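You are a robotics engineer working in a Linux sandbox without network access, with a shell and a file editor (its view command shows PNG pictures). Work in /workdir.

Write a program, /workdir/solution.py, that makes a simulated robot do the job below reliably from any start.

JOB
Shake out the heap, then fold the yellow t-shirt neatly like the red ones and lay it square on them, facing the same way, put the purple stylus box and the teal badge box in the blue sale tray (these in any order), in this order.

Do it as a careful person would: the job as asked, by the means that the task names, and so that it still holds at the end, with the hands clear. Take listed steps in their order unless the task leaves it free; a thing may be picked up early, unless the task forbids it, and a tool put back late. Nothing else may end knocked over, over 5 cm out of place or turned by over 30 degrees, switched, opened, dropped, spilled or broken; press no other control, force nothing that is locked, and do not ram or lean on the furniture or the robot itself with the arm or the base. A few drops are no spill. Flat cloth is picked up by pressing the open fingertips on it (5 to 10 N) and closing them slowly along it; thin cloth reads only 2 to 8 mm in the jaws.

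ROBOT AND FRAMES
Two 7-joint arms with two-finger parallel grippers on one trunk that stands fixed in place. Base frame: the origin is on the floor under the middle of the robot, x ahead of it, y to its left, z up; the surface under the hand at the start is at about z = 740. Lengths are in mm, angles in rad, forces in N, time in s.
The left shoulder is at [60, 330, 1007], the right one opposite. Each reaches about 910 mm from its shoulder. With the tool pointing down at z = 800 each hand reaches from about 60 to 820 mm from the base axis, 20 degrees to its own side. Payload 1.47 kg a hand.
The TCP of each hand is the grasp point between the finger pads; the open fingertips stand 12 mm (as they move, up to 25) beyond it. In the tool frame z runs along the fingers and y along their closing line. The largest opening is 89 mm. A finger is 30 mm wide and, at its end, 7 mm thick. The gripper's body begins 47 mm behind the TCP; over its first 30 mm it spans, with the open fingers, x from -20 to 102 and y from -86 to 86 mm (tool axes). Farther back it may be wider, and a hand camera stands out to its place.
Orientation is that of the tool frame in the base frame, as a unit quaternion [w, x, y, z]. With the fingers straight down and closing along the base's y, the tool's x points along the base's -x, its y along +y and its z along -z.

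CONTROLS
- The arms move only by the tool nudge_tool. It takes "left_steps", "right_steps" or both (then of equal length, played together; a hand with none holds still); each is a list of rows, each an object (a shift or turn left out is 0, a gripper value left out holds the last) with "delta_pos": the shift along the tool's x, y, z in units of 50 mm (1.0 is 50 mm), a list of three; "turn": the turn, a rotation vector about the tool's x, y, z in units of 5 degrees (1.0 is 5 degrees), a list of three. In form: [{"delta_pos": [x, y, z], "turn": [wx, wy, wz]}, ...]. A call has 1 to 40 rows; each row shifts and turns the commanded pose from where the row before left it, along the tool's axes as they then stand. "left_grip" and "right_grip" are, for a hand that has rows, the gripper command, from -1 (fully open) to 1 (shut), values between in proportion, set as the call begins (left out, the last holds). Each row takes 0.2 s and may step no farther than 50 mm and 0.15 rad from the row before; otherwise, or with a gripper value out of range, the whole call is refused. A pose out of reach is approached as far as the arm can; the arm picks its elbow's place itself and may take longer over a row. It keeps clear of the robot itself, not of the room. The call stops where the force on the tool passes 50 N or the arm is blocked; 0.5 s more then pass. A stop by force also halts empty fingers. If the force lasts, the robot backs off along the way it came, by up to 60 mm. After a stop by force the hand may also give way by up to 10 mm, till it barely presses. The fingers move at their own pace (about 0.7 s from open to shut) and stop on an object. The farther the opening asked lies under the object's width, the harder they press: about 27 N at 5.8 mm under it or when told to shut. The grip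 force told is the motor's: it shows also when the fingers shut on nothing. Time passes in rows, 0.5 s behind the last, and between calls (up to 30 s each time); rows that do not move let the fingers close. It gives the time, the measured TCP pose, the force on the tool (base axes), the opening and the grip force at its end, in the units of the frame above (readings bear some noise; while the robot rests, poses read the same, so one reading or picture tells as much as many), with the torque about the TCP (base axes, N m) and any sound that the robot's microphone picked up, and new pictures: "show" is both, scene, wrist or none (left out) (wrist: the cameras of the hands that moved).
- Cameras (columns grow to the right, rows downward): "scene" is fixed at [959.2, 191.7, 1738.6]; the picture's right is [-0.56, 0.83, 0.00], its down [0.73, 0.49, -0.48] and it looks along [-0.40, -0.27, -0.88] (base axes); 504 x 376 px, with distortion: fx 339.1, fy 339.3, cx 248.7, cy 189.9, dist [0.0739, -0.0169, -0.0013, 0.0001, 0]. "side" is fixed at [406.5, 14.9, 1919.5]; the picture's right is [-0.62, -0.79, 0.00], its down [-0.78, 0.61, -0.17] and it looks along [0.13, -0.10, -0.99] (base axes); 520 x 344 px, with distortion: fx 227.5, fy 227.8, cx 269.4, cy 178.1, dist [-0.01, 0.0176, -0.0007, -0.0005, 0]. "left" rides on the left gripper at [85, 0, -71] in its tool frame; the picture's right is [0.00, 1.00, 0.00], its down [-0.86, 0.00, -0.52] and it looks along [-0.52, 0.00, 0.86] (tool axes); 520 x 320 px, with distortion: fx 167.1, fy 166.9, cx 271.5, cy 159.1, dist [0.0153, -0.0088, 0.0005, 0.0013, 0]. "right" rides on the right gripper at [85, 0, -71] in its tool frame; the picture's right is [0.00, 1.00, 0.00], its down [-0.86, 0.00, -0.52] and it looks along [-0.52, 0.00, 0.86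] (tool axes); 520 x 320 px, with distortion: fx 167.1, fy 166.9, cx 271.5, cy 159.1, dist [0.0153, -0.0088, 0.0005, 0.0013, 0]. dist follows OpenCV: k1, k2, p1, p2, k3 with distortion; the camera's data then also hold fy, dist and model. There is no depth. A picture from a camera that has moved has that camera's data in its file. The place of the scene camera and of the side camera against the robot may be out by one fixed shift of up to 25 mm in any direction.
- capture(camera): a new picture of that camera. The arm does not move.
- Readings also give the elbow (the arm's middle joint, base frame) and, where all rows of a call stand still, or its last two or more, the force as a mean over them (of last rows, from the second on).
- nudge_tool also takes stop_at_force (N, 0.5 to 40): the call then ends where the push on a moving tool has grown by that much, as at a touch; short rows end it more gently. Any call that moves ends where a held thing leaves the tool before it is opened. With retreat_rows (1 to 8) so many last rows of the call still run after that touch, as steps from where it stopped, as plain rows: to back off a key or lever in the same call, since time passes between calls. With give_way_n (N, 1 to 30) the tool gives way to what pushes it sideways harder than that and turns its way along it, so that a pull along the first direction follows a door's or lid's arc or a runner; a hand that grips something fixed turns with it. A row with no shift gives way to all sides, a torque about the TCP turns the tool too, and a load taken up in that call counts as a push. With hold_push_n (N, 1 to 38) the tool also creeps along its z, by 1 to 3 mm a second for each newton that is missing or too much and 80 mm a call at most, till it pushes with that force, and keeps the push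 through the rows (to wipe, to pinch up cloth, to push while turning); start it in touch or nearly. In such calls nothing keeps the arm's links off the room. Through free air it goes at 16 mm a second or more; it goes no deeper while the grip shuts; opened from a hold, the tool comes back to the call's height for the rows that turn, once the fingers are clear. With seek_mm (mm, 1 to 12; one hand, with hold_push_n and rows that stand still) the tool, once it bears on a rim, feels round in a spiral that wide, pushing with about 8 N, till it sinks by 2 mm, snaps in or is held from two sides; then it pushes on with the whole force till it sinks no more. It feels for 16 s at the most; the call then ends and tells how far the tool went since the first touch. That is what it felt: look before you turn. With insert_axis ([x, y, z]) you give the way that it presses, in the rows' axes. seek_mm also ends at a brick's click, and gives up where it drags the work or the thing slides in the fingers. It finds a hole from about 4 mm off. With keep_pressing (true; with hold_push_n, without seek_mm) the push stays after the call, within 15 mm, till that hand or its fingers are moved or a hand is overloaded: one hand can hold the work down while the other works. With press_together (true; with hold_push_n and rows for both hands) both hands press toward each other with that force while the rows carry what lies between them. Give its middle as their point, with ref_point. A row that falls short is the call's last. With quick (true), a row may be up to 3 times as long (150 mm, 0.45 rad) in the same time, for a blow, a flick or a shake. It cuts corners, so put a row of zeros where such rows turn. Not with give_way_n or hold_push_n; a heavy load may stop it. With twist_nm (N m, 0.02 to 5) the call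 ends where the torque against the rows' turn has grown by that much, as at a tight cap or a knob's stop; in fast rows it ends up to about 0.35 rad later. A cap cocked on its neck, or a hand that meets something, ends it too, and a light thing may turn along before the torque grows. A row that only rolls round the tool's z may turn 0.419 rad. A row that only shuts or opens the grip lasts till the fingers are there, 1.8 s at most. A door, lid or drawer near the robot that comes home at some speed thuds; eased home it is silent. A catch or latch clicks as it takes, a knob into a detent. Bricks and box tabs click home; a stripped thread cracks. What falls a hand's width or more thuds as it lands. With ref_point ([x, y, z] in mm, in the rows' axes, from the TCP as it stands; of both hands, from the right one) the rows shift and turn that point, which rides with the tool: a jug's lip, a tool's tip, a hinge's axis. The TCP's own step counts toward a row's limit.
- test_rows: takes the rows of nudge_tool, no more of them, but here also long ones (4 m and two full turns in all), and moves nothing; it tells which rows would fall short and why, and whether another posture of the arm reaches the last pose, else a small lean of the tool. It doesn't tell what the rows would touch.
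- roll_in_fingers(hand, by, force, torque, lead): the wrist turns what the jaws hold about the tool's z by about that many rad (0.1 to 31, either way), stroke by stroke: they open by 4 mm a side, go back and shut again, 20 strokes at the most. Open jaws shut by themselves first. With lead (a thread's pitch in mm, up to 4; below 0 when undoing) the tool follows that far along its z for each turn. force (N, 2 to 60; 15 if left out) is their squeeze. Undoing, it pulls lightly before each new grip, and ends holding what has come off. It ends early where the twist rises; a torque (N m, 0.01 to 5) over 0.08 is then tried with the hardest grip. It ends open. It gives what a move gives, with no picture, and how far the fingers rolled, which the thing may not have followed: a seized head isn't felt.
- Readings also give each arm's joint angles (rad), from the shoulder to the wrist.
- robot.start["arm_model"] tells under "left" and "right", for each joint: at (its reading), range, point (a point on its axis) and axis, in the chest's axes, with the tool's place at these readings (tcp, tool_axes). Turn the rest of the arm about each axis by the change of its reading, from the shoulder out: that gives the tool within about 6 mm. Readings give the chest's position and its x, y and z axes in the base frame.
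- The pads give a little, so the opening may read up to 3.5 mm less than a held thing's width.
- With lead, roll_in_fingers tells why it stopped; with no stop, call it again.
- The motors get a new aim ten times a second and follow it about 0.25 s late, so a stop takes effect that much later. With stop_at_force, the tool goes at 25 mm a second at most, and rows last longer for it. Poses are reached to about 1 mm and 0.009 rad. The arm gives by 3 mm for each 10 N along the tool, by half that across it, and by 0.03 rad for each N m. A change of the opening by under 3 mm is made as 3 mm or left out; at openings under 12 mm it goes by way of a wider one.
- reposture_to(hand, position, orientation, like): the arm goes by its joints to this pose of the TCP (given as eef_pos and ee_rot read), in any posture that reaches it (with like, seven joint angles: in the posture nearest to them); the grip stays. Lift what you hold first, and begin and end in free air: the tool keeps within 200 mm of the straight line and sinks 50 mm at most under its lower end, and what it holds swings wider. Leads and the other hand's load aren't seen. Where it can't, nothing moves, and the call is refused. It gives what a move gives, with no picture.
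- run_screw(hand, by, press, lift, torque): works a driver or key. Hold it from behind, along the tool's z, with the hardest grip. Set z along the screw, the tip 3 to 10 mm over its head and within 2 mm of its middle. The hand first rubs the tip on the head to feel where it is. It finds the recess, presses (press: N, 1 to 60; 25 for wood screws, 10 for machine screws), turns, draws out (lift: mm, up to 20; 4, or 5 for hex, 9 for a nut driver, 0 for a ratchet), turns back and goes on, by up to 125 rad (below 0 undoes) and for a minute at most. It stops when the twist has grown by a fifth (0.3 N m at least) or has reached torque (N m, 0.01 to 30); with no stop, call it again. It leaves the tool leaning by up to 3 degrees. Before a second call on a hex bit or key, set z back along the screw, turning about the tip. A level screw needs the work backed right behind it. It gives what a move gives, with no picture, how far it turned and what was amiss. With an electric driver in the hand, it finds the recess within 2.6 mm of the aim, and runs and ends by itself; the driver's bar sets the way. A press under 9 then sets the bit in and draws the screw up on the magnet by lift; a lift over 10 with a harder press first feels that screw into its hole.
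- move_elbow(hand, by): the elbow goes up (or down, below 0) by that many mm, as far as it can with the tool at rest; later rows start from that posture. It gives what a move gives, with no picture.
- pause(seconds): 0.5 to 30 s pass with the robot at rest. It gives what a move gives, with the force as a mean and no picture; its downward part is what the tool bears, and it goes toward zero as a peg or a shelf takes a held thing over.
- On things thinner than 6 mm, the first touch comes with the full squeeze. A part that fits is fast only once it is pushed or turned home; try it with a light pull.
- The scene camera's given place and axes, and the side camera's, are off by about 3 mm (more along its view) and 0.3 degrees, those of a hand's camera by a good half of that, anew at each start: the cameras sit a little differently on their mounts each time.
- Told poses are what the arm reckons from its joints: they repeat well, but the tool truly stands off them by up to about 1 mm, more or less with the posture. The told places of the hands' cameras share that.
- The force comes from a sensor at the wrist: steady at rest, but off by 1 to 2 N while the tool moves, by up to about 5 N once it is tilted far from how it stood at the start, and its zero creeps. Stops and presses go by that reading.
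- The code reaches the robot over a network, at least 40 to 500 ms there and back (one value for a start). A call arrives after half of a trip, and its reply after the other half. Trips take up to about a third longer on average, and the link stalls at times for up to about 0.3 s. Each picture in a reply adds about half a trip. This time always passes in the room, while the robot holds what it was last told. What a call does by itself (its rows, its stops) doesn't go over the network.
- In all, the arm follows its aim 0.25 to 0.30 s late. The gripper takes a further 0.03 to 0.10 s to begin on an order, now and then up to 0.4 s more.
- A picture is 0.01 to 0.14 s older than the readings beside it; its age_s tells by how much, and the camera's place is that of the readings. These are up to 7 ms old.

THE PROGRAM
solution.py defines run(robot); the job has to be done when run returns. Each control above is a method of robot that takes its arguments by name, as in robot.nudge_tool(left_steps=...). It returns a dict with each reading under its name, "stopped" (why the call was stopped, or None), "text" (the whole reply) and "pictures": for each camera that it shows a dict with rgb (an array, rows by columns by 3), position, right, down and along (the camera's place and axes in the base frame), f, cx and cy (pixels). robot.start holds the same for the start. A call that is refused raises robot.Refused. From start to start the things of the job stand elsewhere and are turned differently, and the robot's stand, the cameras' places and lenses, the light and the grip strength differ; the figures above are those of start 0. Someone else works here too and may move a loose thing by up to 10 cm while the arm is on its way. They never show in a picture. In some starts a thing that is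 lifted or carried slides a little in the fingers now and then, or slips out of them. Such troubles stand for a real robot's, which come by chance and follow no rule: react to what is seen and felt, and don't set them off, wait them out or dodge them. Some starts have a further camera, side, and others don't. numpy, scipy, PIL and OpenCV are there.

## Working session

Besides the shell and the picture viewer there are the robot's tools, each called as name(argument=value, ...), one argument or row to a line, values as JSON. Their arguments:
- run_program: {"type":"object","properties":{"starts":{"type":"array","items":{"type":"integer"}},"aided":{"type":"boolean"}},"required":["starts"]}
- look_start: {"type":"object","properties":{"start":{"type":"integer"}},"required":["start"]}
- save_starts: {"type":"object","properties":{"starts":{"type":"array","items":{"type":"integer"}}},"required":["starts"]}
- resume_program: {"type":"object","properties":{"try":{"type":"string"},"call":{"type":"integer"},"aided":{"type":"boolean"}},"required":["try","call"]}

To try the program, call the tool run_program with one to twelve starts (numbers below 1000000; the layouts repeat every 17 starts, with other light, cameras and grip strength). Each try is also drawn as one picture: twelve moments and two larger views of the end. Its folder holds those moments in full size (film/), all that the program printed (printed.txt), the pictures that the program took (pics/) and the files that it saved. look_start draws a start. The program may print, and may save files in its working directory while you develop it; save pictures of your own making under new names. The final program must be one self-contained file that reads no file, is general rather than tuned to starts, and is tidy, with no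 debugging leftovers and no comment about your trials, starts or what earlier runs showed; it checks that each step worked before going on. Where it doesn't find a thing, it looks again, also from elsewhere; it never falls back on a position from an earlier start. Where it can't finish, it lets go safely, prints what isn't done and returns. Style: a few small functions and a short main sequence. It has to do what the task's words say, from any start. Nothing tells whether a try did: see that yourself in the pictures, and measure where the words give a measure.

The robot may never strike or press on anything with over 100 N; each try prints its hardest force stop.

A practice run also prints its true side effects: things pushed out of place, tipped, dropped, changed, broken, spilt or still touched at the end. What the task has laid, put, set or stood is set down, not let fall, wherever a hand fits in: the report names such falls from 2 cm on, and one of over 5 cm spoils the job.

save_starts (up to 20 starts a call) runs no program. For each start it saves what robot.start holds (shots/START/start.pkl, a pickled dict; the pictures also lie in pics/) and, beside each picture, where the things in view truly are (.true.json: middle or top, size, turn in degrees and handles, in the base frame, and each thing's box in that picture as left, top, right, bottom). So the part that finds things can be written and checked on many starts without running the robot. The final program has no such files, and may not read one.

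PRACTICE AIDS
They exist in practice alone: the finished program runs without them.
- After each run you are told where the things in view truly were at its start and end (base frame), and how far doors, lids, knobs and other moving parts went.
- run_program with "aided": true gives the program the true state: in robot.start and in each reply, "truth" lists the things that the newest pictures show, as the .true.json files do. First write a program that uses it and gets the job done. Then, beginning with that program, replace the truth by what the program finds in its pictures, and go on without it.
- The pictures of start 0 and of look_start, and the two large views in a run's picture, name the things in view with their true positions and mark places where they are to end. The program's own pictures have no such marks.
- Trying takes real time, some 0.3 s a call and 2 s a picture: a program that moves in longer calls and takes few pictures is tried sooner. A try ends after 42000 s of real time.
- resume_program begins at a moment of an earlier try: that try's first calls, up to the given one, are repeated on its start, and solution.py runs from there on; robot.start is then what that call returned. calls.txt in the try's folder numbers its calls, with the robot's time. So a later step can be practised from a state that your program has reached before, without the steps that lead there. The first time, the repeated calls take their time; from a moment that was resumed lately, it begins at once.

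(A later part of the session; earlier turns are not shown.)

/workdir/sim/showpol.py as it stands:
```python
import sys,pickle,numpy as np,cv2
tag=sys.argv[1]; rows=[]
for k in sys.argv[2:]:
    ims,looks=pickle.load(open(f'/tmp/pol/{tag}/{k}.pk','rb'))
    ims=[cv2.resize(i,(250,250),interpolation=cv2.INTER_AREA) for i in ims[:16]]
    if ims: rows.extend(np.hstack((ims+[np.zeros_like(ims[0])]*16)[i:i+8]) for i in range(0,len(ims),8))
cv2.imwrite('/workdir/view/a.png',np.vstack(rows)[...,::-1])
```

View /workdir/view/a.png

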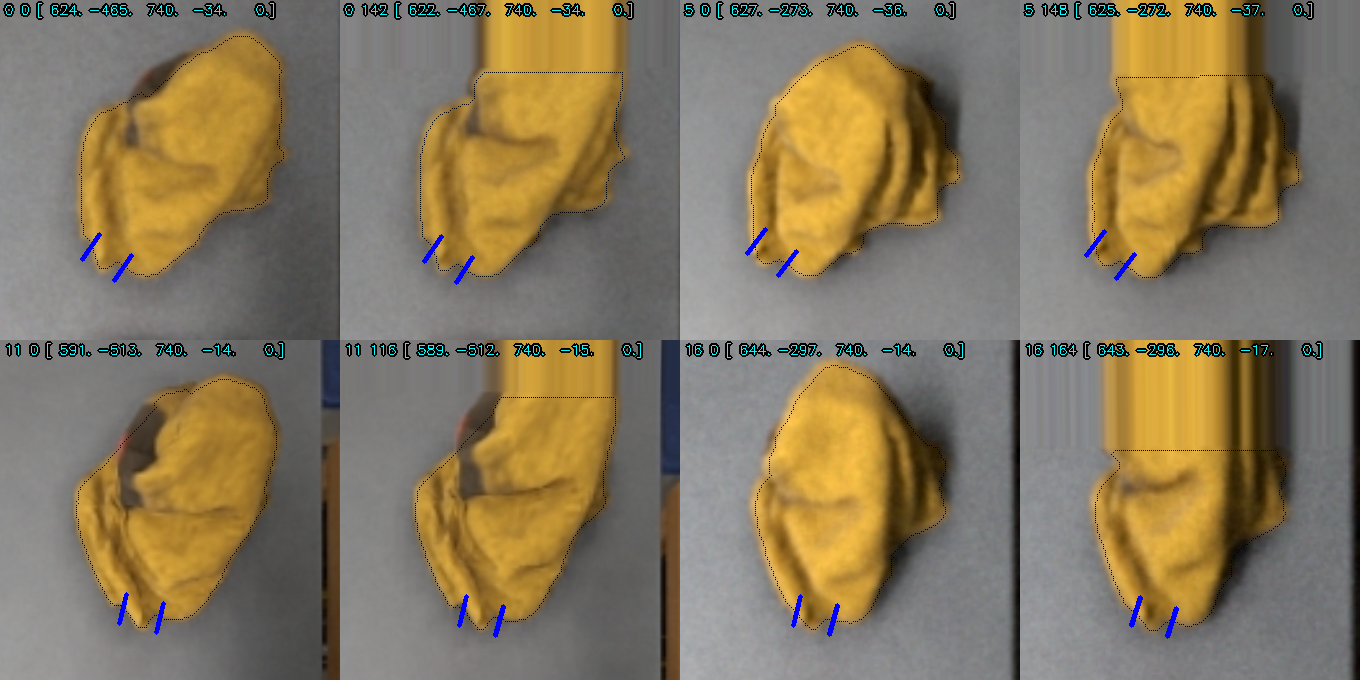

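```bash
cd /workdir; ls runs; cat /tmp/pol/p3/{0,5,6}.txt | grep -v '^>>' | cut -c1-120; python3 sim/showpol.py p3 0 5 6; cat src/d_open.py | sed -n 1,75p
```

```text
002_start1
003_start2
003_start5
003_start7
004_start1
004_start3
005_start1
006_start1
007_start1
008_start0
008_start11
008_start16
008_start5
009_start1
   tal[[148,103,315]] 
   sra[[-13,449,175],[-162,115,66]] 355
   sra[[-20,450,189],[150,11,44]] 475
   sra[[-15,440,223],[-163,73,44]] 377
   sra[[24,434,281],[108,9,66]] 431
   sra[[-5,434,284],[-143,11,66]] 415
   sra[[-19,437,211],[-41,11,220]] 425
   tal[[37,203,260]] 
   sra[[1,441,192],[-66,11,44]] 442
   tal[[-53,442,37]] 
   sra[[-53,448,68],[161,11,22]] 516
   lyf[[-147,11,22],[152,15,44]] 
   lyf[[-154,11,22],[143,11,22]] 
   lyf[[-154,11,22],[149,13,22]] 
   lyf[[-144,9,22],[154,11,22]] 
   sra[[-255,353,45],[161,11,22]] 573
   sra[[-255,350,45],[255,353,45]] 527
   lyf[[-154,11,22],[147,11,22]] 
   tal[[-101,45,362]] 
   sra[[-104,52,362],[250,345,62]] 441
   sra[[-66,172,130],[251,348,45]] 331
   sra[[-47,447,68],[254,357,31]] 323
   sra[[-89,39,109],[255,353,45]] 482
   sra[[-118,18,154],[-255,353,45]] 379
   sra[[252,345,36],[-254,357,31]] 534
   tal[[-13,425,60]] 
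   sra[[54,431,103],[154,11,44]] 452


# ---------------------------------------------------------------- shaking out

class Room:
    """The free lane of the table between the pile and the tray: its near end, its middle and the line to fold on."""

    def __init__(self, pile, tray):
        self.pile = pile
        self.near = pile.middle[0] - pile.length / 2 - 32
        self.lane = (pile.middle[1] + tray.middle[1]) / 2 + 10
        self.line = np.clip(0, pile.middle[1] + 395, tray.middle[1] - 295)

    def aside(self, hand):
        """A pose that leaves the lane to the other hand."""
        return pose([400, np.clip(self.lane + 470 * SIDE[hand], -480, 520)], 330, 0)


def look_at_lane(arms, room, height=4):
    pictures = photograph(arms, {hand: pose([room.near + 210, room.line + 130 * SIDE[hand]], 385, 0, 18) for hand in HANDS})
    return Sight(pictures, [room.near + 300, room.lane], 1000, height)


def find_shirt(arms, room):
    """A sight of the whole shirt: from over the lane, or else from over one part of the table after another."""
    def whole(picture):
        with contextlib.suppress(Trouble):
            sight = Sight([picture], picture["position"], 1000, 8)
            return sight if sight.hidden < 30 else None

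    with contextlib.suppress(Trouble):
        sight = look_at_lane(arms, room)
        if sight.hidden < 60 and abs(sight.middle[1] - room.lane) < 260:
            return sight
    arms.move({"left": room.aside("left")})
    points = [(room.near + x, room.lane + y) for x, y in ((330, -380), (420, -380), (420, -560), (440, -150), (440, 100), (150, -300), (150, 0))]
    return search(arms, "right", points, 480, whole, "yellow shirt")


def trail(arms, room, sight):
    """The right hand lifts the shirt by one point, shakes it and trails it across the table. Gives the point's new place."""
    start, end = np.array([[room.near + 370, room.lane - 360], [room.near + 240, room.lane + 220]])
    grip = tip_grip("right", sight, sight.nearest([room.near, room.lane]))
    arms.move({"left": room.aside("left")})
    pinch(arms, {"right": grip}, 34, 170)
    heading = np.clip(grip[3], -45, 110)
    top = pose(start + [0, 40], 640, heading)
    low = raised(top, -140)
    poses = [raised(grip, 200), low, top, low, top, low, top, pose(start, 560, heading), pose(start + 0.85 * (end - start), 70, heading), pose(end, 14, heading)]
    carry(arms, [{"right": at} for at in poses], [400, 600] + [720] * 5 + [200, 420, 220])
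    release(arms, ["right"])
    return [end]


def spread(arms, room, sight, points):
    """Lifts the shirt by two tips, pulls it taut, shakes it and lays it toward the robot. Gives the tips' new places and the taut length."""
    right, left = sorted(points, key=lambda point: point[1])
    turn = wrap(90 - bearing(left - right))
    grips = {"left": tip_grip("left", sight, left, turn), "right": tip_grip("right", sight, right, turn)}
    pinch(arms, grips, 40)
    line, x, y = Line(grips), room.near + 330, room.lane
    carry(arms, line.rising(x, y, 500), 550)
    line.span = 620
    arms.attempt(line.at(x, y, 500), 25, stop_at_force=2.5)
    taut = distance(arms.tip("left"), arms.tip("right"))
    line.span = taut - 22
    stations = line.shaking(x, x + 160, y, 540) + [line.at(x + 170, y, 450)]
    line.span = min(taut - 32, 490)
    carry(arms, stations + [line.at(x + 90, y, 310), line.at(x - 190, y, 50), line.at(x - 265, y, 8)], [700] * 5 + [110, 300, 330, 220])
    release(arms, HANDS)
    return [arms.pose[hand][:2] for hand in HANDS], taut


def next_pair(sight, ends, taut):
    """The tip that hung lowest, and the one farthest from it or else a held end that a hem's edge joins to it."""
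```

View /workdir/view/a.png

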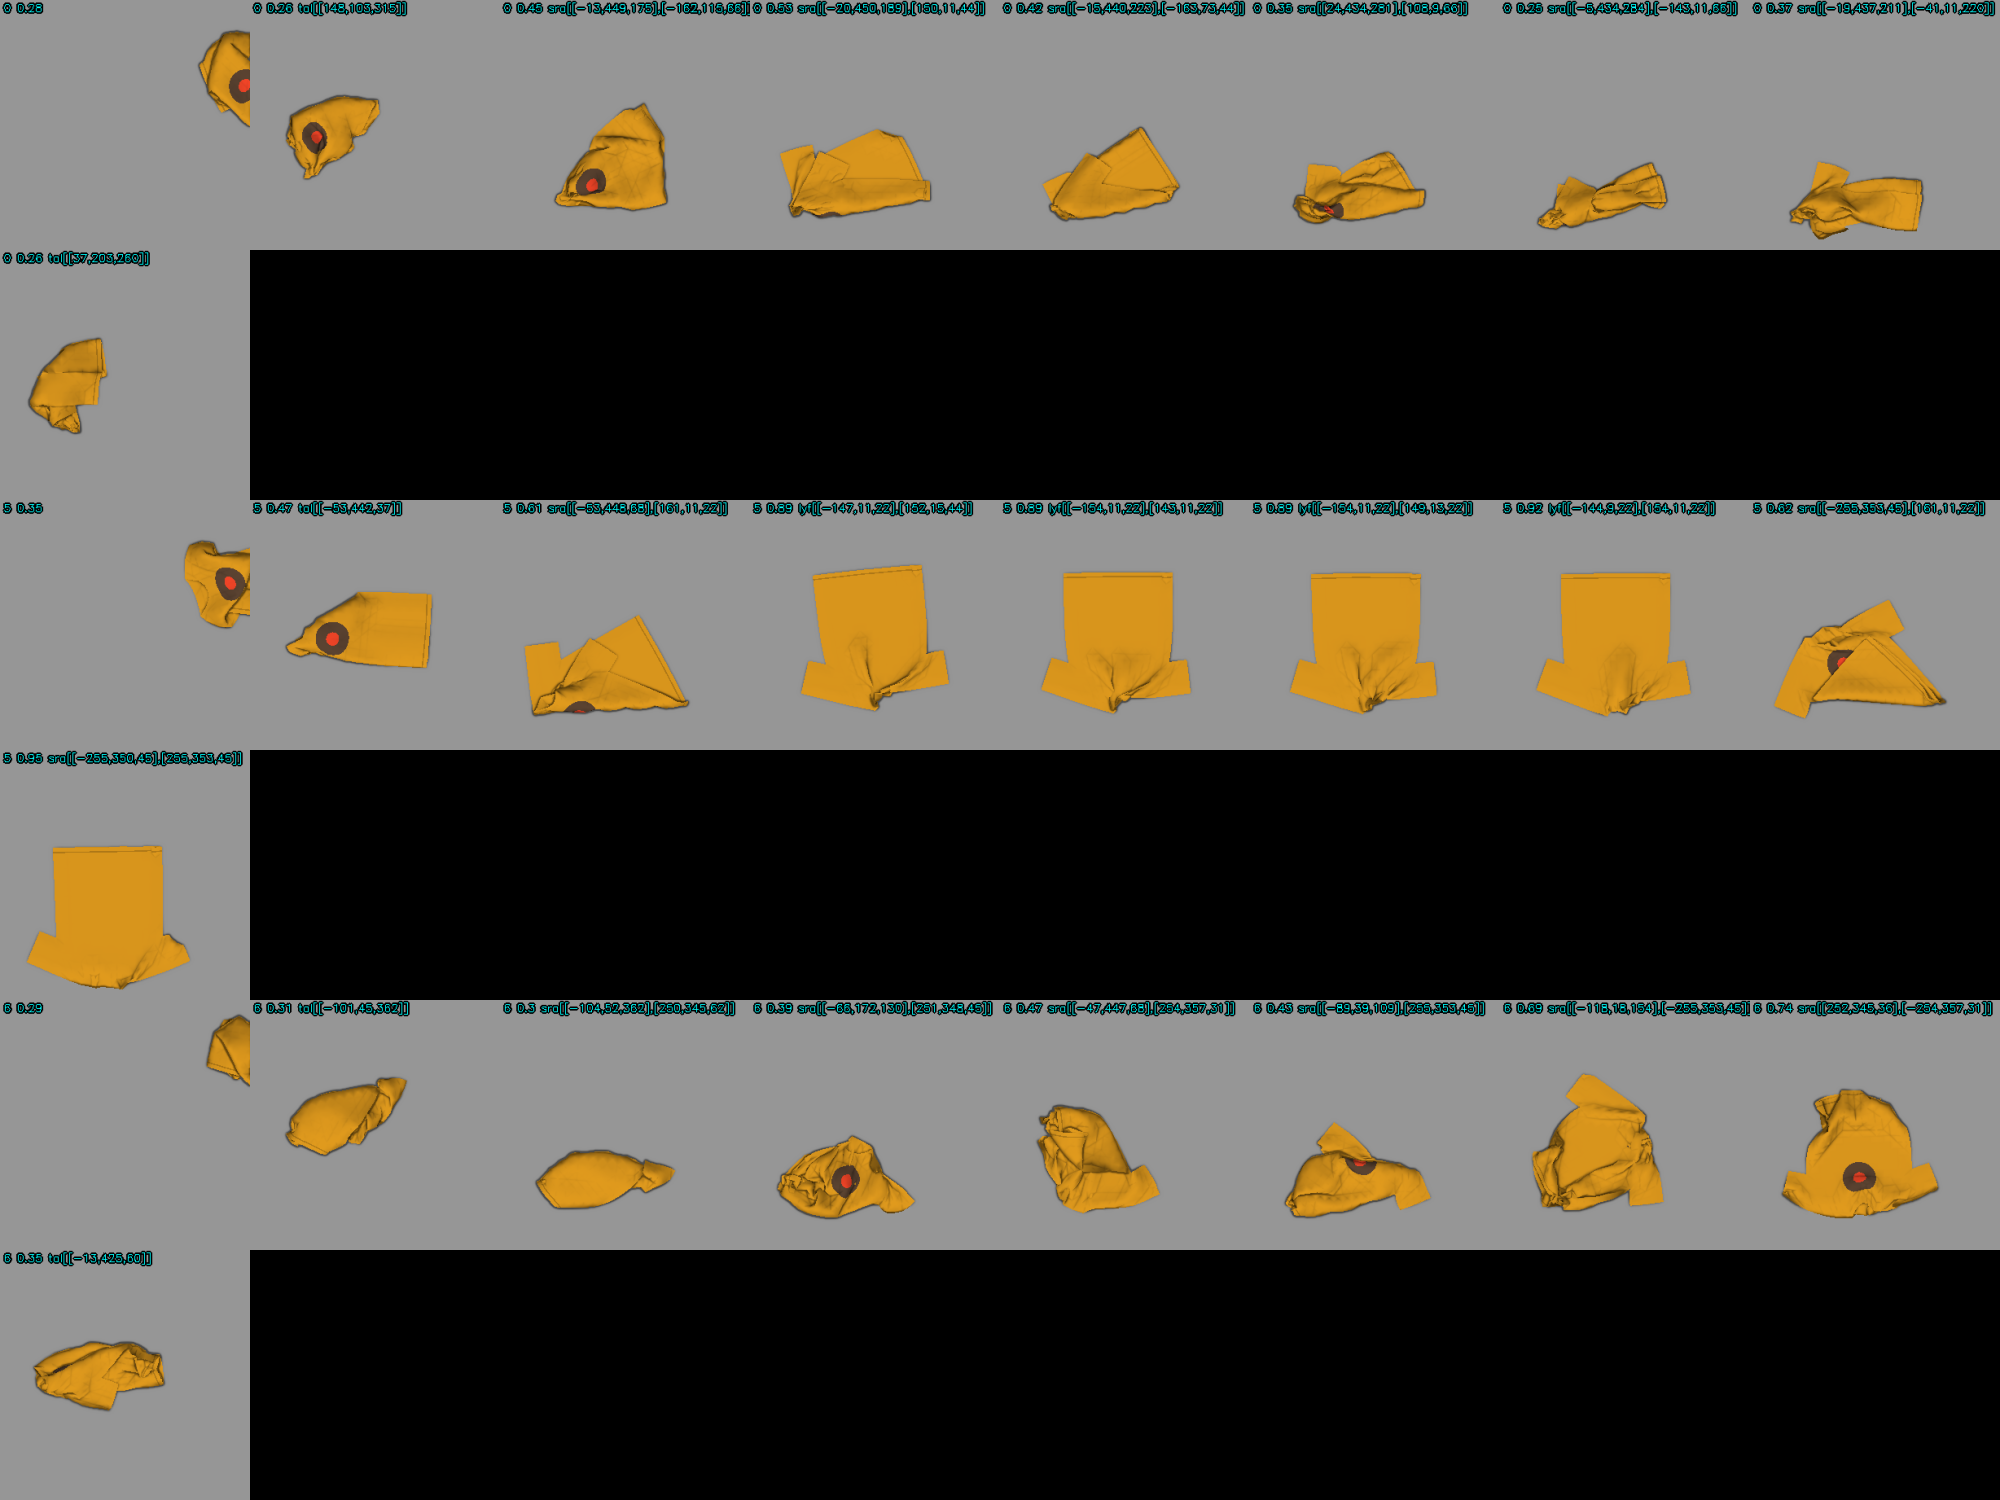

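```bash
cd /workdir; wc -l src/* dev/*; cat src/a_head.py src/b_arms.py src/c_see.py
```

```text
   56 src/a_head.py
  130 src/b_arms.py
  135 src/c_see.py
   95 src/c_shape.py
  110 src/c_things.py
   82 src/d_grip.py
  174 src/d_open.py
   79 src/e_fold.py
   63 src/f_boxes.py
   62 dev/base0.py
   16 dev/e1.py
   36 dev/e2.py
   69 dev/e3.py
   32 dev/e4.py
   32 dev/fake.py
   24 dev/geo.py
   36 dev/kin.py
   14 dev/lg.sh
   18 dev/lib3.py
   30 dev/logger.py
   11 dev/looks.py
   17 dev/ov.py
    9 dev/ov2.py
    7 dev/ov3.py
   16 dev/plan.py
   20 dev/rec.py
   15 dev/show.py
    9 dev/t.py
    7 dev/t2.py
   15 dev/v1.py
    4 dev/v2.py
   12 dev/v3.py
   16 dev/v4.py
    6 dev/v5.py
   19 dev/v6.py
   27 dev/vis0.py
   90 dev/x1.py
   84 dev/x2.py
   30 dev/x3.py
   25 dev/x4.py
 1732 total
"""Shakes out a t-shirt, folds it, lays it on the pile of red ones and puts two boxes in the sale tray.

Lengths are in mm and angles in degrees, in the base frame. A hand's pose is (x, y, z, heading, tilt):
the place of its shut fingertips, the direction in which its camera stands out (the jaws close across
it), and how far the fingers swing toward that direction.
"""
import contextlib
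import itertools

import cv2
import numpy as np
from scipy import ndimage, optimize
from scipy.spatial.transform import Rotation

HANDS = ("left", "right")
SIDE = {"left": 1, "right": -1}
SHOULDER = {hand: np.array([60.0, 330.0 * SIDE[hand], 1007.0]) for hand in HANDS}
TABLE = 740.0
JAWS = 89.0
FINGERTIP = 25.0
PILE_HEIGHT = 41.0
TRAY_RIM = 37.0
MOST_MOVES = 16
FOLDED_WIDTH, FOLDED_LENGTH = 208.0, 230.0


class Trouble(Exception):
    """A step that could not be done."""


# ---------------------------------------------------------------- plane geometry

def unit(v):
    return v / np.linalg.norm(v, axis=-1, keepdims=True)


def bearing(v):
    return np.degrees(np.arctan2(v[1], v[0]))


def toward(angle):
    return np.array([np.cos(np.radians(angle)), np.sin(np.radians(angle))])


def wrap(angle, period=360.0):
    return (angle + period / 2) % period - period / 2


def across(v):
    return np.array([-v[1], v[0]])


def distance(a, b):
    return np.linalg.norm(np.subtract(a, b), axis=-1)


# ---------------------------------------------------------------- arms

def pose(point, height, heading, tilt=0.0):
    return np.array([point[0], point[1], TABLE + height, heading, tilt])


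def raised(at, rise):
    return at + [0, 0, rise, 0, 0]


def outward(hand, point):
    """The heading at which the wrist is in the middle of its range."""
    return bearing(point[:2] - SHOULDER[hand][:2])


def overreach(hand, tips, fingers):
    """How far the wrist would be beyond its easy reach."""
    wrist = tips - 272 * fingers - SHOULDER[hand]
    along = (wrist * fingers).sum(-1)
    aside = np.sqrt(np.maximum((wrist ** 2).sum(-1) - along ** 2, 0))
    return np.hypot(along, aside - 76) - 618


def frames(hand, poses):
    """TCP places and rotations of poses; the tool leans outward as far as its reach needs."""
    tips = poses[:, :3]
    upright = Rotation.from_euler("ZXY", np.c_[poses[:, 3], np.full(len(poses), 180), poses[:, 4]], degrees=True)
    axis = unit(np.cross(tips - SHOULDER[hand], [0, 0, 1]))
    fingers = upright.apply([0, 0, 1])
    lean = np.zeros(len(poses))
    for _ in range(40):
        leaning = Rotation.from_rotvec(axis * lean[:, None]).apply(fingers)
        excess = np.maximum(overreach(hand, tips, leaning), 0)
        if excess.max() < 0.5:
            break
        lean = np.minimum(lean + excess / 400, 1.4)
    rotations = Rotation.from_rotvec(axis * lean[:, None]) * upright
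    return tips - FINGERTIP * rotations.apply([0, 0, 1]), rotations


class Arms:
    """Moves the hands through poses and keeps the last readings."""

    def __init__(self, robot):
        self.robot, self.reply = robot, robot.start
        self.pose, self.aim = {}, {}
        for hand in HANDS:
            self.unwind(hand)

    def unwind(self, hand):
        """Brings an arm, by its joints, to a posture with every joint near the middle of its range."""
        self.pose[hand] = pose([450, SHOULDER[hand][1]], 285, 0)
        self.reply = self.robot.reposture_to(hand=hand, position=[450, SHOULDER[hand][1], TABLE + 285 + FINGERTIP],
                                             orientation=[0, 1, 0, 0], like=[0, -0.3, 0, 2.11, 0, 1.33, 0])
        self.aim[hand] = self.measured(hand)

    def measured(self, hand):
        return np.array(self.reply[hand + "_eef_pos"], float), Rotation.from_quat(np.roll(self.reply[hand + "_ee_rot"], -1))

    def tip(self, hand):
        place, rotation = self.measured(hand)
        return place + rotation.apply([0, 0, FINGERTIP])

    def width(self, hand):
        return self.reply[hand + "_width"]

    def force(self, hand):
        return np.array(self.reply[hand + "_wrist_force"])

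    def shifted(self, hand, dx=0.0, dy=0.0, dz=0.0):
        return self.pose[hand] + [dx, dy, dz, 0, 0]

    def timed(self, paths, speeds):
        """Cuts paths of equally many poses into rows of 0.2 s that are played together."""
        paths = {hand: np.atleast_2d(path) for hand, path in paths.items()}
        share = np.linspace(0, 1, 17)
        rows = {hand: [] for hand in paths}
        for k, speed in enumerate(np.broadcast_to(speeds, max(map(len, paths.values())))):
            ends = {hand: (path[k - 1] if k else self.pose[hand], path[k]) for hand, path in paths.items()}
            cost = np.full(len(share) - 1, 1e-6)
            for hand, (a, b) in ends.items():
                places, rotations = frames(hand, a + share[:, None] * (b - a))
                turns = (rotations[:-1].inv() * rotations[1:]).magnitude()
                cost = np.max([cost, distance(places[1:], places[:-1]) / (0.2 * speed), turns / min(0.36, speed / 800 + 0.08)], 0)
            spent = np.r_[0, np.cumsum(cost)]
            marks = np.interp(np.linspace(0, spent[-1], int(spent[-1] + 0.97) + 1 + (spent[-1] < 0.03))[1:], spent, share)
            for hand, (a, b) in ends.items():
                rows[hand].extend(a + marks[:, None] * (b - a))
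        return {hand: np.array(poses) for hand, poses in rows.items()}

    def steps(self, rows):
        """Poses as the robot's rows: shifts and turns in the tool's own axes."""
        call = {}
        for hand, poses in rows.items():
            places, rotations = frames(hand, poses)
            before = Rotation.concatenate([self.aim[hand][1], rotations])[:-1].inv()
            shifts = before.apply(np.diff(np.vstack([self.aim[hand][0], places]), axis=0)) / 50
            turns = (before * rotations).as_rotvec(degrees=True) / 5
            call[hand + "_steps"] = [{"delta_pos": s.round(6).tolist(), "turn": t.round(6).tolist()} for s, t in zip(shifts, turns)]
        return call

    def play(self, rows, opening, options):
        """One call of the robot. Tells whether the hands got to their last poses."""
        call = self.steps(rows)
        quick = any(np.linalg.norm(row["delta_pos"]) > 0.998 or np.linalg.norm(row["turn"]) > 1.71 for steps in call.values() for row in steps)
        if opening is not None:
            call.update({hand + "_grip": 1 - 2 * opening / JAWS for hand in rows})
        self.reply = self.robot.nudge_tool(quick=quick, **call, **options)
        arrived = True
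        for hand, poses in rows.items():
            places, rotations = frames(hand, poses[-1:])
            if not self.reply["stopped"] and distance(places[0], self.measured(hand)[0]) < 15:
                self.pose[hand], self.aim[hand] = poses[-1], (places[0], rotations[0])
            else:
                passed = np.vstack([self.pose[hand], poses])
                nearest = passed[distance(passed[:, :3], self.tip(hand)).argmin()]
                self.pose[hand], self.aim[hand] = np.r_[self.tip(hand), nearest[3:]], self.measured(hand)
                arrived = False
        return arrived

    def attempt(self, paths, speed=500, opening=None, **options):
        """Takes each hand through its poses, at one speed (mm/s) or one for each leg. Tells whether it got there."""
        rows = self.timed(paths, speed)
        return all(self.play({hand: poses[first:first + 40] for hand, poses in rows.items()}, opening, options)
                   for first in range(0, max(map(len, rows.values())), 40))

    def move(self, paths, speed=500, opening=None, **options):
        if not self.attempt(paths, speed, opening, **options):
            raise Trouble("an arm was held up: " + (self.reply["stopped"] or "it fell short"))

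# ---------------------------------------------------------------- pictures

def project(picture, points):
    """The pixels at which a camera sees points; those behind it or far aside land outside the picture."""
    rays = points - np.asarray(picture["position"])
    depth = np.maximum(rays @ np.asarray(picture["along"]), 1e-3)
    x, y = rays @ np.asarray(picture["right"]) / depth, rays @ np.asarray(picture["down"]) / depth
    k1, k2, p1, p2, k3 = picture.get("dist", [0] * 5)
    r2 = np.minimum(x * x + y * y, 4)
    gain = 1 + r2 * (k1 + r2 * (k2 + r2 * k3))
    u = picture["f"] * (x * gain + 2 * p1 * x * y + p2 * (r2 + 2 * x * x)) + picture["cx"]
    v = picture.get("fy", picture["f"]) * (y * gain + p1 * (r2 + 2 * y * y) + 2 * p2 * x * y) + picture["cy"]
    return np.where((r2 < 4)[..., None], np.stack([u, v], -1), -99).astype(np.float32)


def hand_mask(picture, opening):
    """The pixels of a hand camera that its own gripper covers."""
    mask = np.zeros(picture["rgb"].shape[:2], np.uint8)
    camera = dict(picture, position=[85, 0, -71], right=[0, 1, 0], down=[-0.856, 0, -0.517], along=[-0.517, 0, 0.856])
    inner, end = opening / 2 - 3, FINGERTIP + 3 - 13 * (opening / JAWS) ** 2.6
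    for side in (-1, 1):
        for section in ([(inner, end), (inner + 14, end), (inner, -22), (inner + 27, -22)],
                        [(inner, -18), (inner + 30, -18), (10, -47), (inner + 45, -47)]):
            corners = np.array([[x, side * y, z] for x in (-18, 18) for y, z in section])
            cv2.fillConvexPoly(mask, cv2.convexHull(project(camera, corners).astype(np.int32)), 1)
    mask[int(picture["cy"] + 0.68 * picture["f"]):] = 1
    return mask


class Plan:
    """A square patch of a level plane as a picture: rows run along x and columns along y."""

    def __init__(self, middle, size, height, step=2.0):
        self.origin, self.step = np.asarray(middle, float)[:2] - size / 2, step
        ticks = np.arange(0, size, step)
        self.x, self.y = np.meshgrid(self.origin[0] + ticks, self.origin[1] + ticks, indexing="ij")
        self.points = np.dstack([self.x, self.y, np.full_like(self.x, TABLE + height)])

    def view(self, picture):
        """The picture as seen from straight above, and which of it the camera saw."""
        pixels = project(picture, self.points)
        return (cv2.remap(picture["rgb"], pixels, None, cv2.INTER_LINEAR, borderMode=cv2.BORDER_REPLICATE),
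                ndimage.binary_erosion(cv2.remap(1 - picture["covered"], pixels, None, cv2.INTER_NEAREST)))

    def cells(self, points):
        return (np.asarray(points) - self.origin) / self.step

    def sample(self, image, points):
        return ndimage.map_coordinates(image, np.moveaxis(self.cells(points), -1, 0), order=1, mode="nearest")

    def outline(self, mask):
        contours = cv2.findContours(mask.astype(np.uint8), cv2.RETR_EXTERNAL, cv2.CHAIN_APPROX_NONE)[0]
        return max(contours, key=cv2.contourArea)[:, 0, ::-1] * self.step + self.origin


def developed(picture, opening):
    """A hand camera's picture in which the grey table top has 1 in each colour, with the pixels that the gripper covers."""
    rgb, covered = picture["rgb"].astype(np.float32) + 1, hand_mask(picture, opening)
    r, g, b = np.moveaxis(rgb, -1, 0)
    grey = (r > 70) & (np.abs(b / r - 0.9) < 0.15) & (np.abs(g / r - 0.95) < 0.1) & (covered == 0)
    return dict(picture, rgb=rgb / (np.median(rgb[grey], 0) if grey.any() else 150), covered=covered)


def photograph(arms, poses):
    """Lifts the hands, takes them to poses, open, and gives the pictures of their cameras."""
    lifted = {hand: raised(arms.pose[hand], max(0, min(at[2], TABLE + 200) - arms.pose[hand][2])) for hand, at in poses.items()}
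    arms.move({hand: [lifted[hand], at, at] for hand, at in poses.items()}, 600, JAWS, show="wrist")
    return [developed(arms.reply["pictures"][hand], arms.width(hand)) for hand in poses]


def overhead(point, distance_up):
    """The pose from which a hand's camera looks straight down on a point."""
    return pose(np.subtract(point, [23, 0]), distance_up - 126, 0, 31)


def largest(mask, reach=1):
    """The biggest patch of a mask, taking as one what lies within reach cells."""
    labels = ndimage.label(ndimage.binary_dilation(mask, iterations=reach))[0]
    return mask & (labels == np.bincount(labels[mask], minlength=1).argmax())


class Sight:
    """The yellow shirt as it lies: its mask, print and outline, and how far each point of the table is outside it."""

    def __init__(self, pictures, middle, size, height):
        self.plan = plan = Plan(middle, size, height)
        self.views = [plan.view(picture) for picture in pictures]
        seen = np.array([seen for _, seen in self.views])
        r, g, b = np.moveaxis([rgb for rgb, _ in self.views], -1, 0)

        def agreed(masks):
            return np.where(seen, masks, True).all(0) & seen.any(0)

        core = largest(ndimage.binary_opening(agreed((b < 0.4 * r) & (g > 0.62 * r)), iterations=2), 4)
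        if core.sum() * plan.step ** 2 < 5000:
            raise Trouble("the yellow shirt is not in sight")
        hull = cv2.fillConvexPoly(np.zeros(core.shape, np.uint8), cv2.convexHull(np.argwhere(core)[:, ::-1]), 1) > 0
        tinted = agreed(b < 0.78 * r) & hull
        self.ink = ndimage.binary_opening(tinted & agreed((b > 0.45 * r) & (r < 1) | (g < 0.6 * r)), iterations=3)
        cloth = agreed((b < 0.52 * r) & (g > 0.56 * r)) & ndimage.binary_dilation(core, iterations=3)
        self.mask = ndimage.binary_fill_holes(ndimage.binary_closing(cloth | tinted & ndimage.binary_dilation(self.ink, iterations=6), iterations=2))
        self.outline = plan.outline(self.mask)
        self.area = self.mask.sum() * plan.step ** 2
        self.hidden = plan.step * (ndimage.binary_dilation(self.mask, iterations=2) & ~seen.any(0)).sum() / 2
        self.middle = plan.points[self.mask][:, :2].mean(0)
        self.outside = plan.step * (ndimage.distance_transform_edt(~self.mask) - ndimage.distance_transform_edt(self.mask) + np.where(self.mask, 0.5, -0.5))

    def gap(self, points):
        return self.plan.sample(self.outside, points)

    def bluntness(self, radius):
        """For each point of the outline, how much of a disc around it is cloth."""
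        disc = cv2.getStructuringElement(cv2.MORPH_ELLIPSE, (2 * round(radius / self.plan.step) + 1,) * 2).astype(np.float32)
        return self.plan.sample(cv2.filter2D(self.mask.astype(np.float32), -1, disc / disc.sum()), self.outline)

    def corners(self):
        share = self.bluntness(36)
        return self.outline[(share < 0.39) & (share == ndimage.minimum_filter1d(share, 25, mode="wrap"))]

    def tip(self, scores):
        """The point of the outline with the best score in mm; a sharp one has the advantage, as it is likelier a true corner."""
        return self.outline[(scores - 130 * self.bluntness(22)).argmax()]

    def nearest(self, point):
        return self.tip(-distance(self.outline, point))

    def farthest(self, point):
        return self.tip(distance(self.outline, point))

    def inward(self, point, radius=34):
        """The direction from a point of the outline into the cloth."""
        near = self.mask & (distance(self.plan.points[..., :2], point) < radius)
        return unit(self.plan.points[near][:, :2].mean(0) - point)
```

```bash
cd /workdir; cat src/c_shape.py src/c_things.py src/d_grip.py
```

```text
# ---------------------------------------------------------------- the shirt's shape

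# The cut of one half of the shirt, as (across, up from the hem).
HEM, ARMPIT, CUFF_LOW, CUFF_TOP, NECK, NAPE = np.array([(174, 0), (172, 287), (226, 264), (272, 362), (52, 467), (0, 453)], float)
CUT = np.array([HEM, ARMPIT, CUFF_LOW, CUFF_TOP, NECK, NAPE] + [p * [-1, 1] for p in (NECK, CUFF_TOP, CUFF_LOW, ARMPIT, HEM)])
PRINT = np.array([0.0, 317.0])


def border(polygon, step=8.0):
    """Evenly spaced points along a polygon, and the outward direction at each."""
    points, normals = [], []
    for a, b in zip(polygon, np.roll(polygon, -1, 0)):
        count = max(1, round(distance(a, b) / step))
        points.extend(a + (np.arange(count)[:, None] + 0.5) / count * (b - a))
        normals.extend([-across(unit(b - a))] * count)
    return np.array(points), np.array(normals)


EDGE, NORMALS = border(CUT)


class Frame:
    """A place of the cut on the table: where the middle of its hem is, and the bearing from there to its collar."""

    def __init__(self, sight, origin, angle):
        self.sight, self.origin, self.angle = sight, origin, angle

    @property
    def axes(self):
        return np.array([toward(self.angle + 90), toward(self.angle)])

    def at(self, points):
        return self.origin + np.asarray(points) @ self.axes

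    def local(self, points):
        return (np.asarray(points) - self.origin) @ self.axes.T

    def extreme(self, direction, around, radius):
        """Of the outline near a point of the cut, the point that lies farthest in a direction; all in the cut's frame."""
        outline = self.local(self.sight.outline)
        gaps = distance(outline, around)
        near = outline[gaps < max(radius, gaps.min() + 5)]
        return near[(near @ direction).argmax()]

    def flank(self, side, low, high):
        """How far from the middle line the outline runs on one side, between two levels of the cut."""
        u, v = (self.local(self.sight.outline) * [side, 1]).T
        return np.median(u[(u > 0) & (v > low) & (v < high)])

    def matches(self, points, normals):
        """For points of an edge, how well the outline follows it there, from 0 to 1."""
        inner, on, outer = (self.sight.gap(self.at(points + offset * normals)) for offset in (-6, 0, 6))
        return np.exp(-(on / 11) ** 2) * np.clip((outer - inner) / 12, 0, 1) ** 2

    def ink(self):
        return self.local(self.sight.plan.points[self.sight.ink][:, :2])

    def shows_print(self):
        return (distance(self.ink(), PRINT) < 85).sum() > 400


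def find_hem(sight):
    """The frame of the straightest edge that has the hem's length, a corner at each end and the body behind it, if there is one."""
    best, found = 0.6, None
    edge = np.linspace(HEM * [-0.85, 1], HEM * [0.85, 1], 30)
    flanks = np.array([(side * (HEM[0] + 22), v) for side in (-1, 1) for v in range(0, 160, 20)])
    for a, b in itertools.permutations(sight.corners(), 2):
        if abs(distance(a, b) - 2 * HEM[0] + 10) < 28:
            frame = Frame(sight, (a + b) / 2, bearing(b - a) + 90)
            bulge = np.clip(-np.median(sight.gap(frame.at(edge))), -6, 16)
            score = (frame.matches(edge - [0, bulge], np.array([0, -1])).mean() * (sight.gap(frame.at(edge * 0.7 + [0, 60])) < 0).mean()
                     * (sight.gap(frame.at(flanks)) > 0).mean())
            u, v = frame.ink().T
            if score > best and ((v < 180) | (np.abs(u) > 130) & (v < 260)).sum() < 300:
                best, found = score, frame
    return found


def fit_shirt(guess, part=slice(None)):
    """Shifts a frame till the cut, or a part of its edge, follows the outline best."""
    def placed(change):
        return Frame(guess.sight, guess.origin + change[:2], guess.angle + change[2])

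    best = optimize.minimize(lambda change: -placed(change).matches(EDGE[part], NORMALS[part]).mean(), np.zeros(3), method="Nelder-Mead",
                             options=dict(initial_simplex=np.vstack([np.zeros(3), np.diag([8, 8, 2])]), xatol=0.2, fatol=0.001))
    return placed(best.x)


def lies_flat(shirt):
    """Whether the outline follows the cut along both sides of the body and round the collar."""
    matches = shirt.matches(EDGE, NORMALS)
    u, v = EDGE.T
    return all(matches[part].mean() > 0.45 for part in ((u > 160) & (v < 250), (u < -160) & (v < 250), (np.abs(u) < 110) & (v > 400)))


# ---------------------------------------------------------------- pile, tray and boxes

def red(r, g, b):
    return (g < 0.52 * r) & (b < 0.5 * r) & (b > 0.62 * g)


def blue(r, g, b):
    return (r < 0.72 * b) & (g < 0.82 * b) & (r < g)


def purple(r, g, b):
    return (g < 0.8 * b) & (g < 0.9 * r) & (r < 1.08 * b) & (b > 0.3)


def teal(r, g, b):
    return (r < 0.8 * g) & (np.abs(b - g) < 0.13 * g) & (g > 0.35)


BOXES = {"purple stylus box": (purple, 60, 40, 24), "teal badge box": (teal, 70, 40, 28)}


class Block:
    """The rectangle along which most of an outline runs; its axis is the side that points most nearly ahead."""

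    def __init__(self, outline):
        self.middle, _, angle = cv2.minAreaRect(outline.astype(np.float32))
        self.angle = wrap(angle, 90)
        for _ in range(3):
            points = self.local(outline)
            reach = np.abs(points).max(0)
            edges, slopes = [], []
            for k, sign in ((0, -1), (0, 1), (1, -1), (1, 1)):
                side = points[(sign * points[:, k] > 0) & (np.abs(points[:, 1 - k]) < 0.7 * reach[1 - k])]
                halves = [np.median(half, 0) for half in np.array_split(side[side[:, 1 - k].argsort()], 2)]
                edges.append(np.median(side[:, k]))
                slopes.append((2 * k - 1) * (halves[1] - halves[0])[k] / (halves[1] - halves[0])[1 - k])
            self.middle = self.at(np.mean(edges[:2]), np.mean(edges[2:]))
            self.angle += np.degrees(np.mean(slopes[2:]))
        self.length, self.width = edges[1] - edges[0], edges[3] - edges[2]

    def at(self, ahead, left):
        return self.middle + ahead * toward(self.angle) + left * toward(self.angle + 90)

    def local(self, points):
        return (np.asarray(points) - self.middle) @ np.array([toward(self.angle), toward(self.angle + 90)]).T

    def beyond(self, points):
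        """How far points lie outside it."""
        return (np.abs(self.local(points)) - [self.length / 2, self.width / 2]).max(-1)


def find_block(picture, colour, height, sizes):
    """The biggest patch of a colour, if it is seen whole and its sides lie within sizes."""
    plan = Plan(picture["position"], 1000, height)
    rgb, seen = plan.view(picture)
    mask = largest(ndimage.binary_opening(colour(*np.moveaxis(rgb, -1, 0)) & seen, iterations=2))
    if mask.sum() * plan.step ** 2 < sizes[0] ** 2 / 2 or (ndimage.binary_dilation(mask, iterations=2) & ~seen).any():
        return None
    block = Block(plan.outline(mask))
    return block if all(sizes[0] < side < sizes[1] for side in (block.length, block.width)) else None


def find_box(picture, name):
    """The middle of a box's lid and the bearing of its long side. The lid has a band of colour beside a white label."""
    colour, length, width, height = BOXES[name]
    plan = Plan(picture["position"], 1000, height + 7)
    rgb, seen = plan.view(picture)
    patch = largest(ndimage.binary_opening(colour(*np.moveaxis(rgb, -1, 0)) & seen), 4)
    if patch.sum() * plan.step ** 2 < 120:
        return None
    plan = Plan(plan.points[patch].mean(0), 170, height + 7, 1.0)
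    rgb, seen = plan.view(picture)
    tinted = colour(*np.moveaxis(rgb, -1, 0)).astype(np.float32)
    bright = np.log(np.maximum(rgb[..., 2], 0.3))
    stencil = Plan([0, 0], 101, 0, 1.0)
    best = (0.0,)
    for angle in range(0, 360, 3):
        along, aside = (stencil.points[..., :2] @ toward(angle + turn) for turn in (0, 90))
        out = np.maximum(np.abs(along) - length / 2, np.abs(aside) - width / 2)
        band, label, rim, ring = (np.float32(part / part.sum()) for part in (
            (out < 0) & (aside > 0.08 * width), (out < 0) & (aside < 0.08 * width), (out < 0) & (out > -5), (out > 0) & (out < 6)))
        scores = cv2.matchTemplate(tinted, band - label, cv2.TM_CCORR) + cv2.matchTemplate(bright, (rim + label) / 2 - ring, cv2.TM_CCORR)
        best = max(best, (scores.max(), *np.unravel_index(scores.argmax(), scores.shape), angle))
    if best[0] < 0.4:
        return None
    middle = plan.origin + np.array(best[1:3]) + 50.5
    return (middle, best[3]) if seen[distance(plan.points[..., :2], middle) < length / 2].all() else None


def search(arms, hand, points, distance_up, finder, name):
    """Looks down on one point after another till the finder sees what it seeks."""
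    for point in points:
        found = finder(photograph(arms, {hand: overhead(point, distance_up)})[0])
        if found is not None:
            return found
    raise Trouble(f"the {name} is not in sight")


def half_of_table(hand):
    return [(x, y * SIDE[hand]) for x, y in ((410, 400), (290, 430), (550, 380), (300, 560), (340, 260), (650, 450), (500, 0))]


def find_pile(arms, guesses=()):
    return search(arms, "right", [*guesses, (290, -430), *half_of_table("right")], 440, lambda picture: find_block(picture, red, PILE_HEIGHT, (170, 290)), "pile of red shirts")


def find_tray(arms, guesses=()):
    return search(arms, "left", [*guesses, *half_of_table("left")], 440, lambda picture: find_block(picture, blue, TRAY_RIM, (120, 200)), "blue tray")


# ---------------------------------------------------------------- handling cloth

def heading_for(hand, point, heading, turn=0.0):
    """The heading, or its opposite, that leaves the wrist most room for a turn to come."""
    best = outward(hand, point) - turn / 2
    return best + wrap(heading - best, 180)


def tilted(point, height, heading, tilt):
    """The pose whose fingertips, tilted about the jaws' line, meet a point with their lower corners."""
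    return pose(point + 8 * np.clip(tilt / 15, -1, 1) * toward(heading), height + 13 * abs(np.sin(np.radians(tilt))), heading, tilt)


def pinch_pose(hand, point, heading, height=0.0):
    """Both fingertips level on the cloth; a far point is reached by tilting, and by swinging the jaws if need be."""
    off = wrap(heading - outward(hand, point), 180)
    for limit in (90, 60, 45, 30, 15, 0):
        swung = heading - off + np.clip(off, -limit, limit)
        way = np.sign(np.cos(np.radians(swung - outward(hand, point))))
        for tilt in range(0, 41 if limit == 0 else 21, 2):
            at = tilted(point, height, swung, way * tilt)
            if overreach(hand, at[:3], np.r_[toward(swung) * np.sin(np.radians(at[4])), -np.cos(np.radians(tilt))]) < 0:
                return at
    raise Trouble("the cloth lies out of reach")


def tip_grip(hand, sight, point, turn=0.0):
    """The pose whose jaws straddle a tip of the outline."""
    inward = sight.inward(point)
    return pinch_pose(hand, point + 14 * inward, heading_for(hand, point, bearing(inward), turn), 0.5)


def pinch(arms, grips, opening=44, above=120):
    """Presses the parted fingertips on the cloth and shuts them."""
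    arms.move({hand: [raised(at, above), raised(at, 50), raised(at, 8), at] for hand, at in grips.items()}, [550, 400, 220, 60], opening)
    arms.move({hand: [at, raised(at, 12)] for hand, at in grips.items()}, 100, 0)
    check_cloth(arms, grips)


def check_cloth(arms, hands):
    if any(arms.width(hand) < 0.8 for hand in hands):
        raise Trouble("the cloth is not in the fingers")


def carry(arms, stations, speed):
    """Takes the hands through stations, each a pose for every hand, and checks that they still hold the cloth."""
    arms.move({hand: [station[hand] for station in stations] for hand in stations[0]}, speed)
    check_cloth(arms, stations[0])


def release(arms, hands, opening=44):
    arms.move({hand: [arms.pose[hand], arms.pose[hand], arms.shifted(hand, dz=90)] for hand in hands}, [100, 100, 350], opening)


def fold_over(arms, grips, ways, opening=44):
    """Carries pinched cloth along ways (x, y, rise) in an arc, and lets go of it with a sweep onward, so that it lies flat."""
    pinch(arms, grips, opening)
    carry(arms, [{hand: grips[hand] + [share * x, share * y, rise + 0.36 * np.hypot(x, y) * abs(np.sin(np.pi * share)) ** 0.8, 0, 0]
                  for hand, (x, y, rise) in ways.items()} for share in np.linspace(0.2, 1, 5)], 220)
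    arms.move({hand: [arms.shifted(hand, *(step * unit(way[:2])), rise) for step, rise in ((18, 0), (36, 5), (42, 90))] for hand, way in ways.items()},
              [45, 100, 350], 36)


class Line:
    """Two hands that hold the cloth at two points; the line runs from the right one to the left one."""

    def __init__(self, grips):
        self.grips = grips
        left, right = grips["left"][:2], grips["right"][:2]
        self.middle, self.span, self.angle = (left + right) / 2, distance(left, right), 90 + wrap(bearing(left - right) - 90)

    def at(self, x, y, height, angle=90.0):
        return {hand: pose([x, y] + SIDE[hand] * self.span / 2 * toward(angle), height, grip[3] + angle - self.angle) for hand, grip in self.grips.items()}

    def rising(self, x, y, height, angle=90.0):
        """Stations from where it was taken up to a place in the air."""
        start, end = np.r_[self.middle, 130, self.angle], np.array([x, y, height, angle])
        return [self.at(*(start + share * (end - start))) for share in np.linspace(0, 1, 4)]

    def shaking(self, start, end, y, height):
        return [self.at(x, y, height - 130 * (k % 2)) for k, x in enumerate(np.linspace(start, end, 5))]
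```

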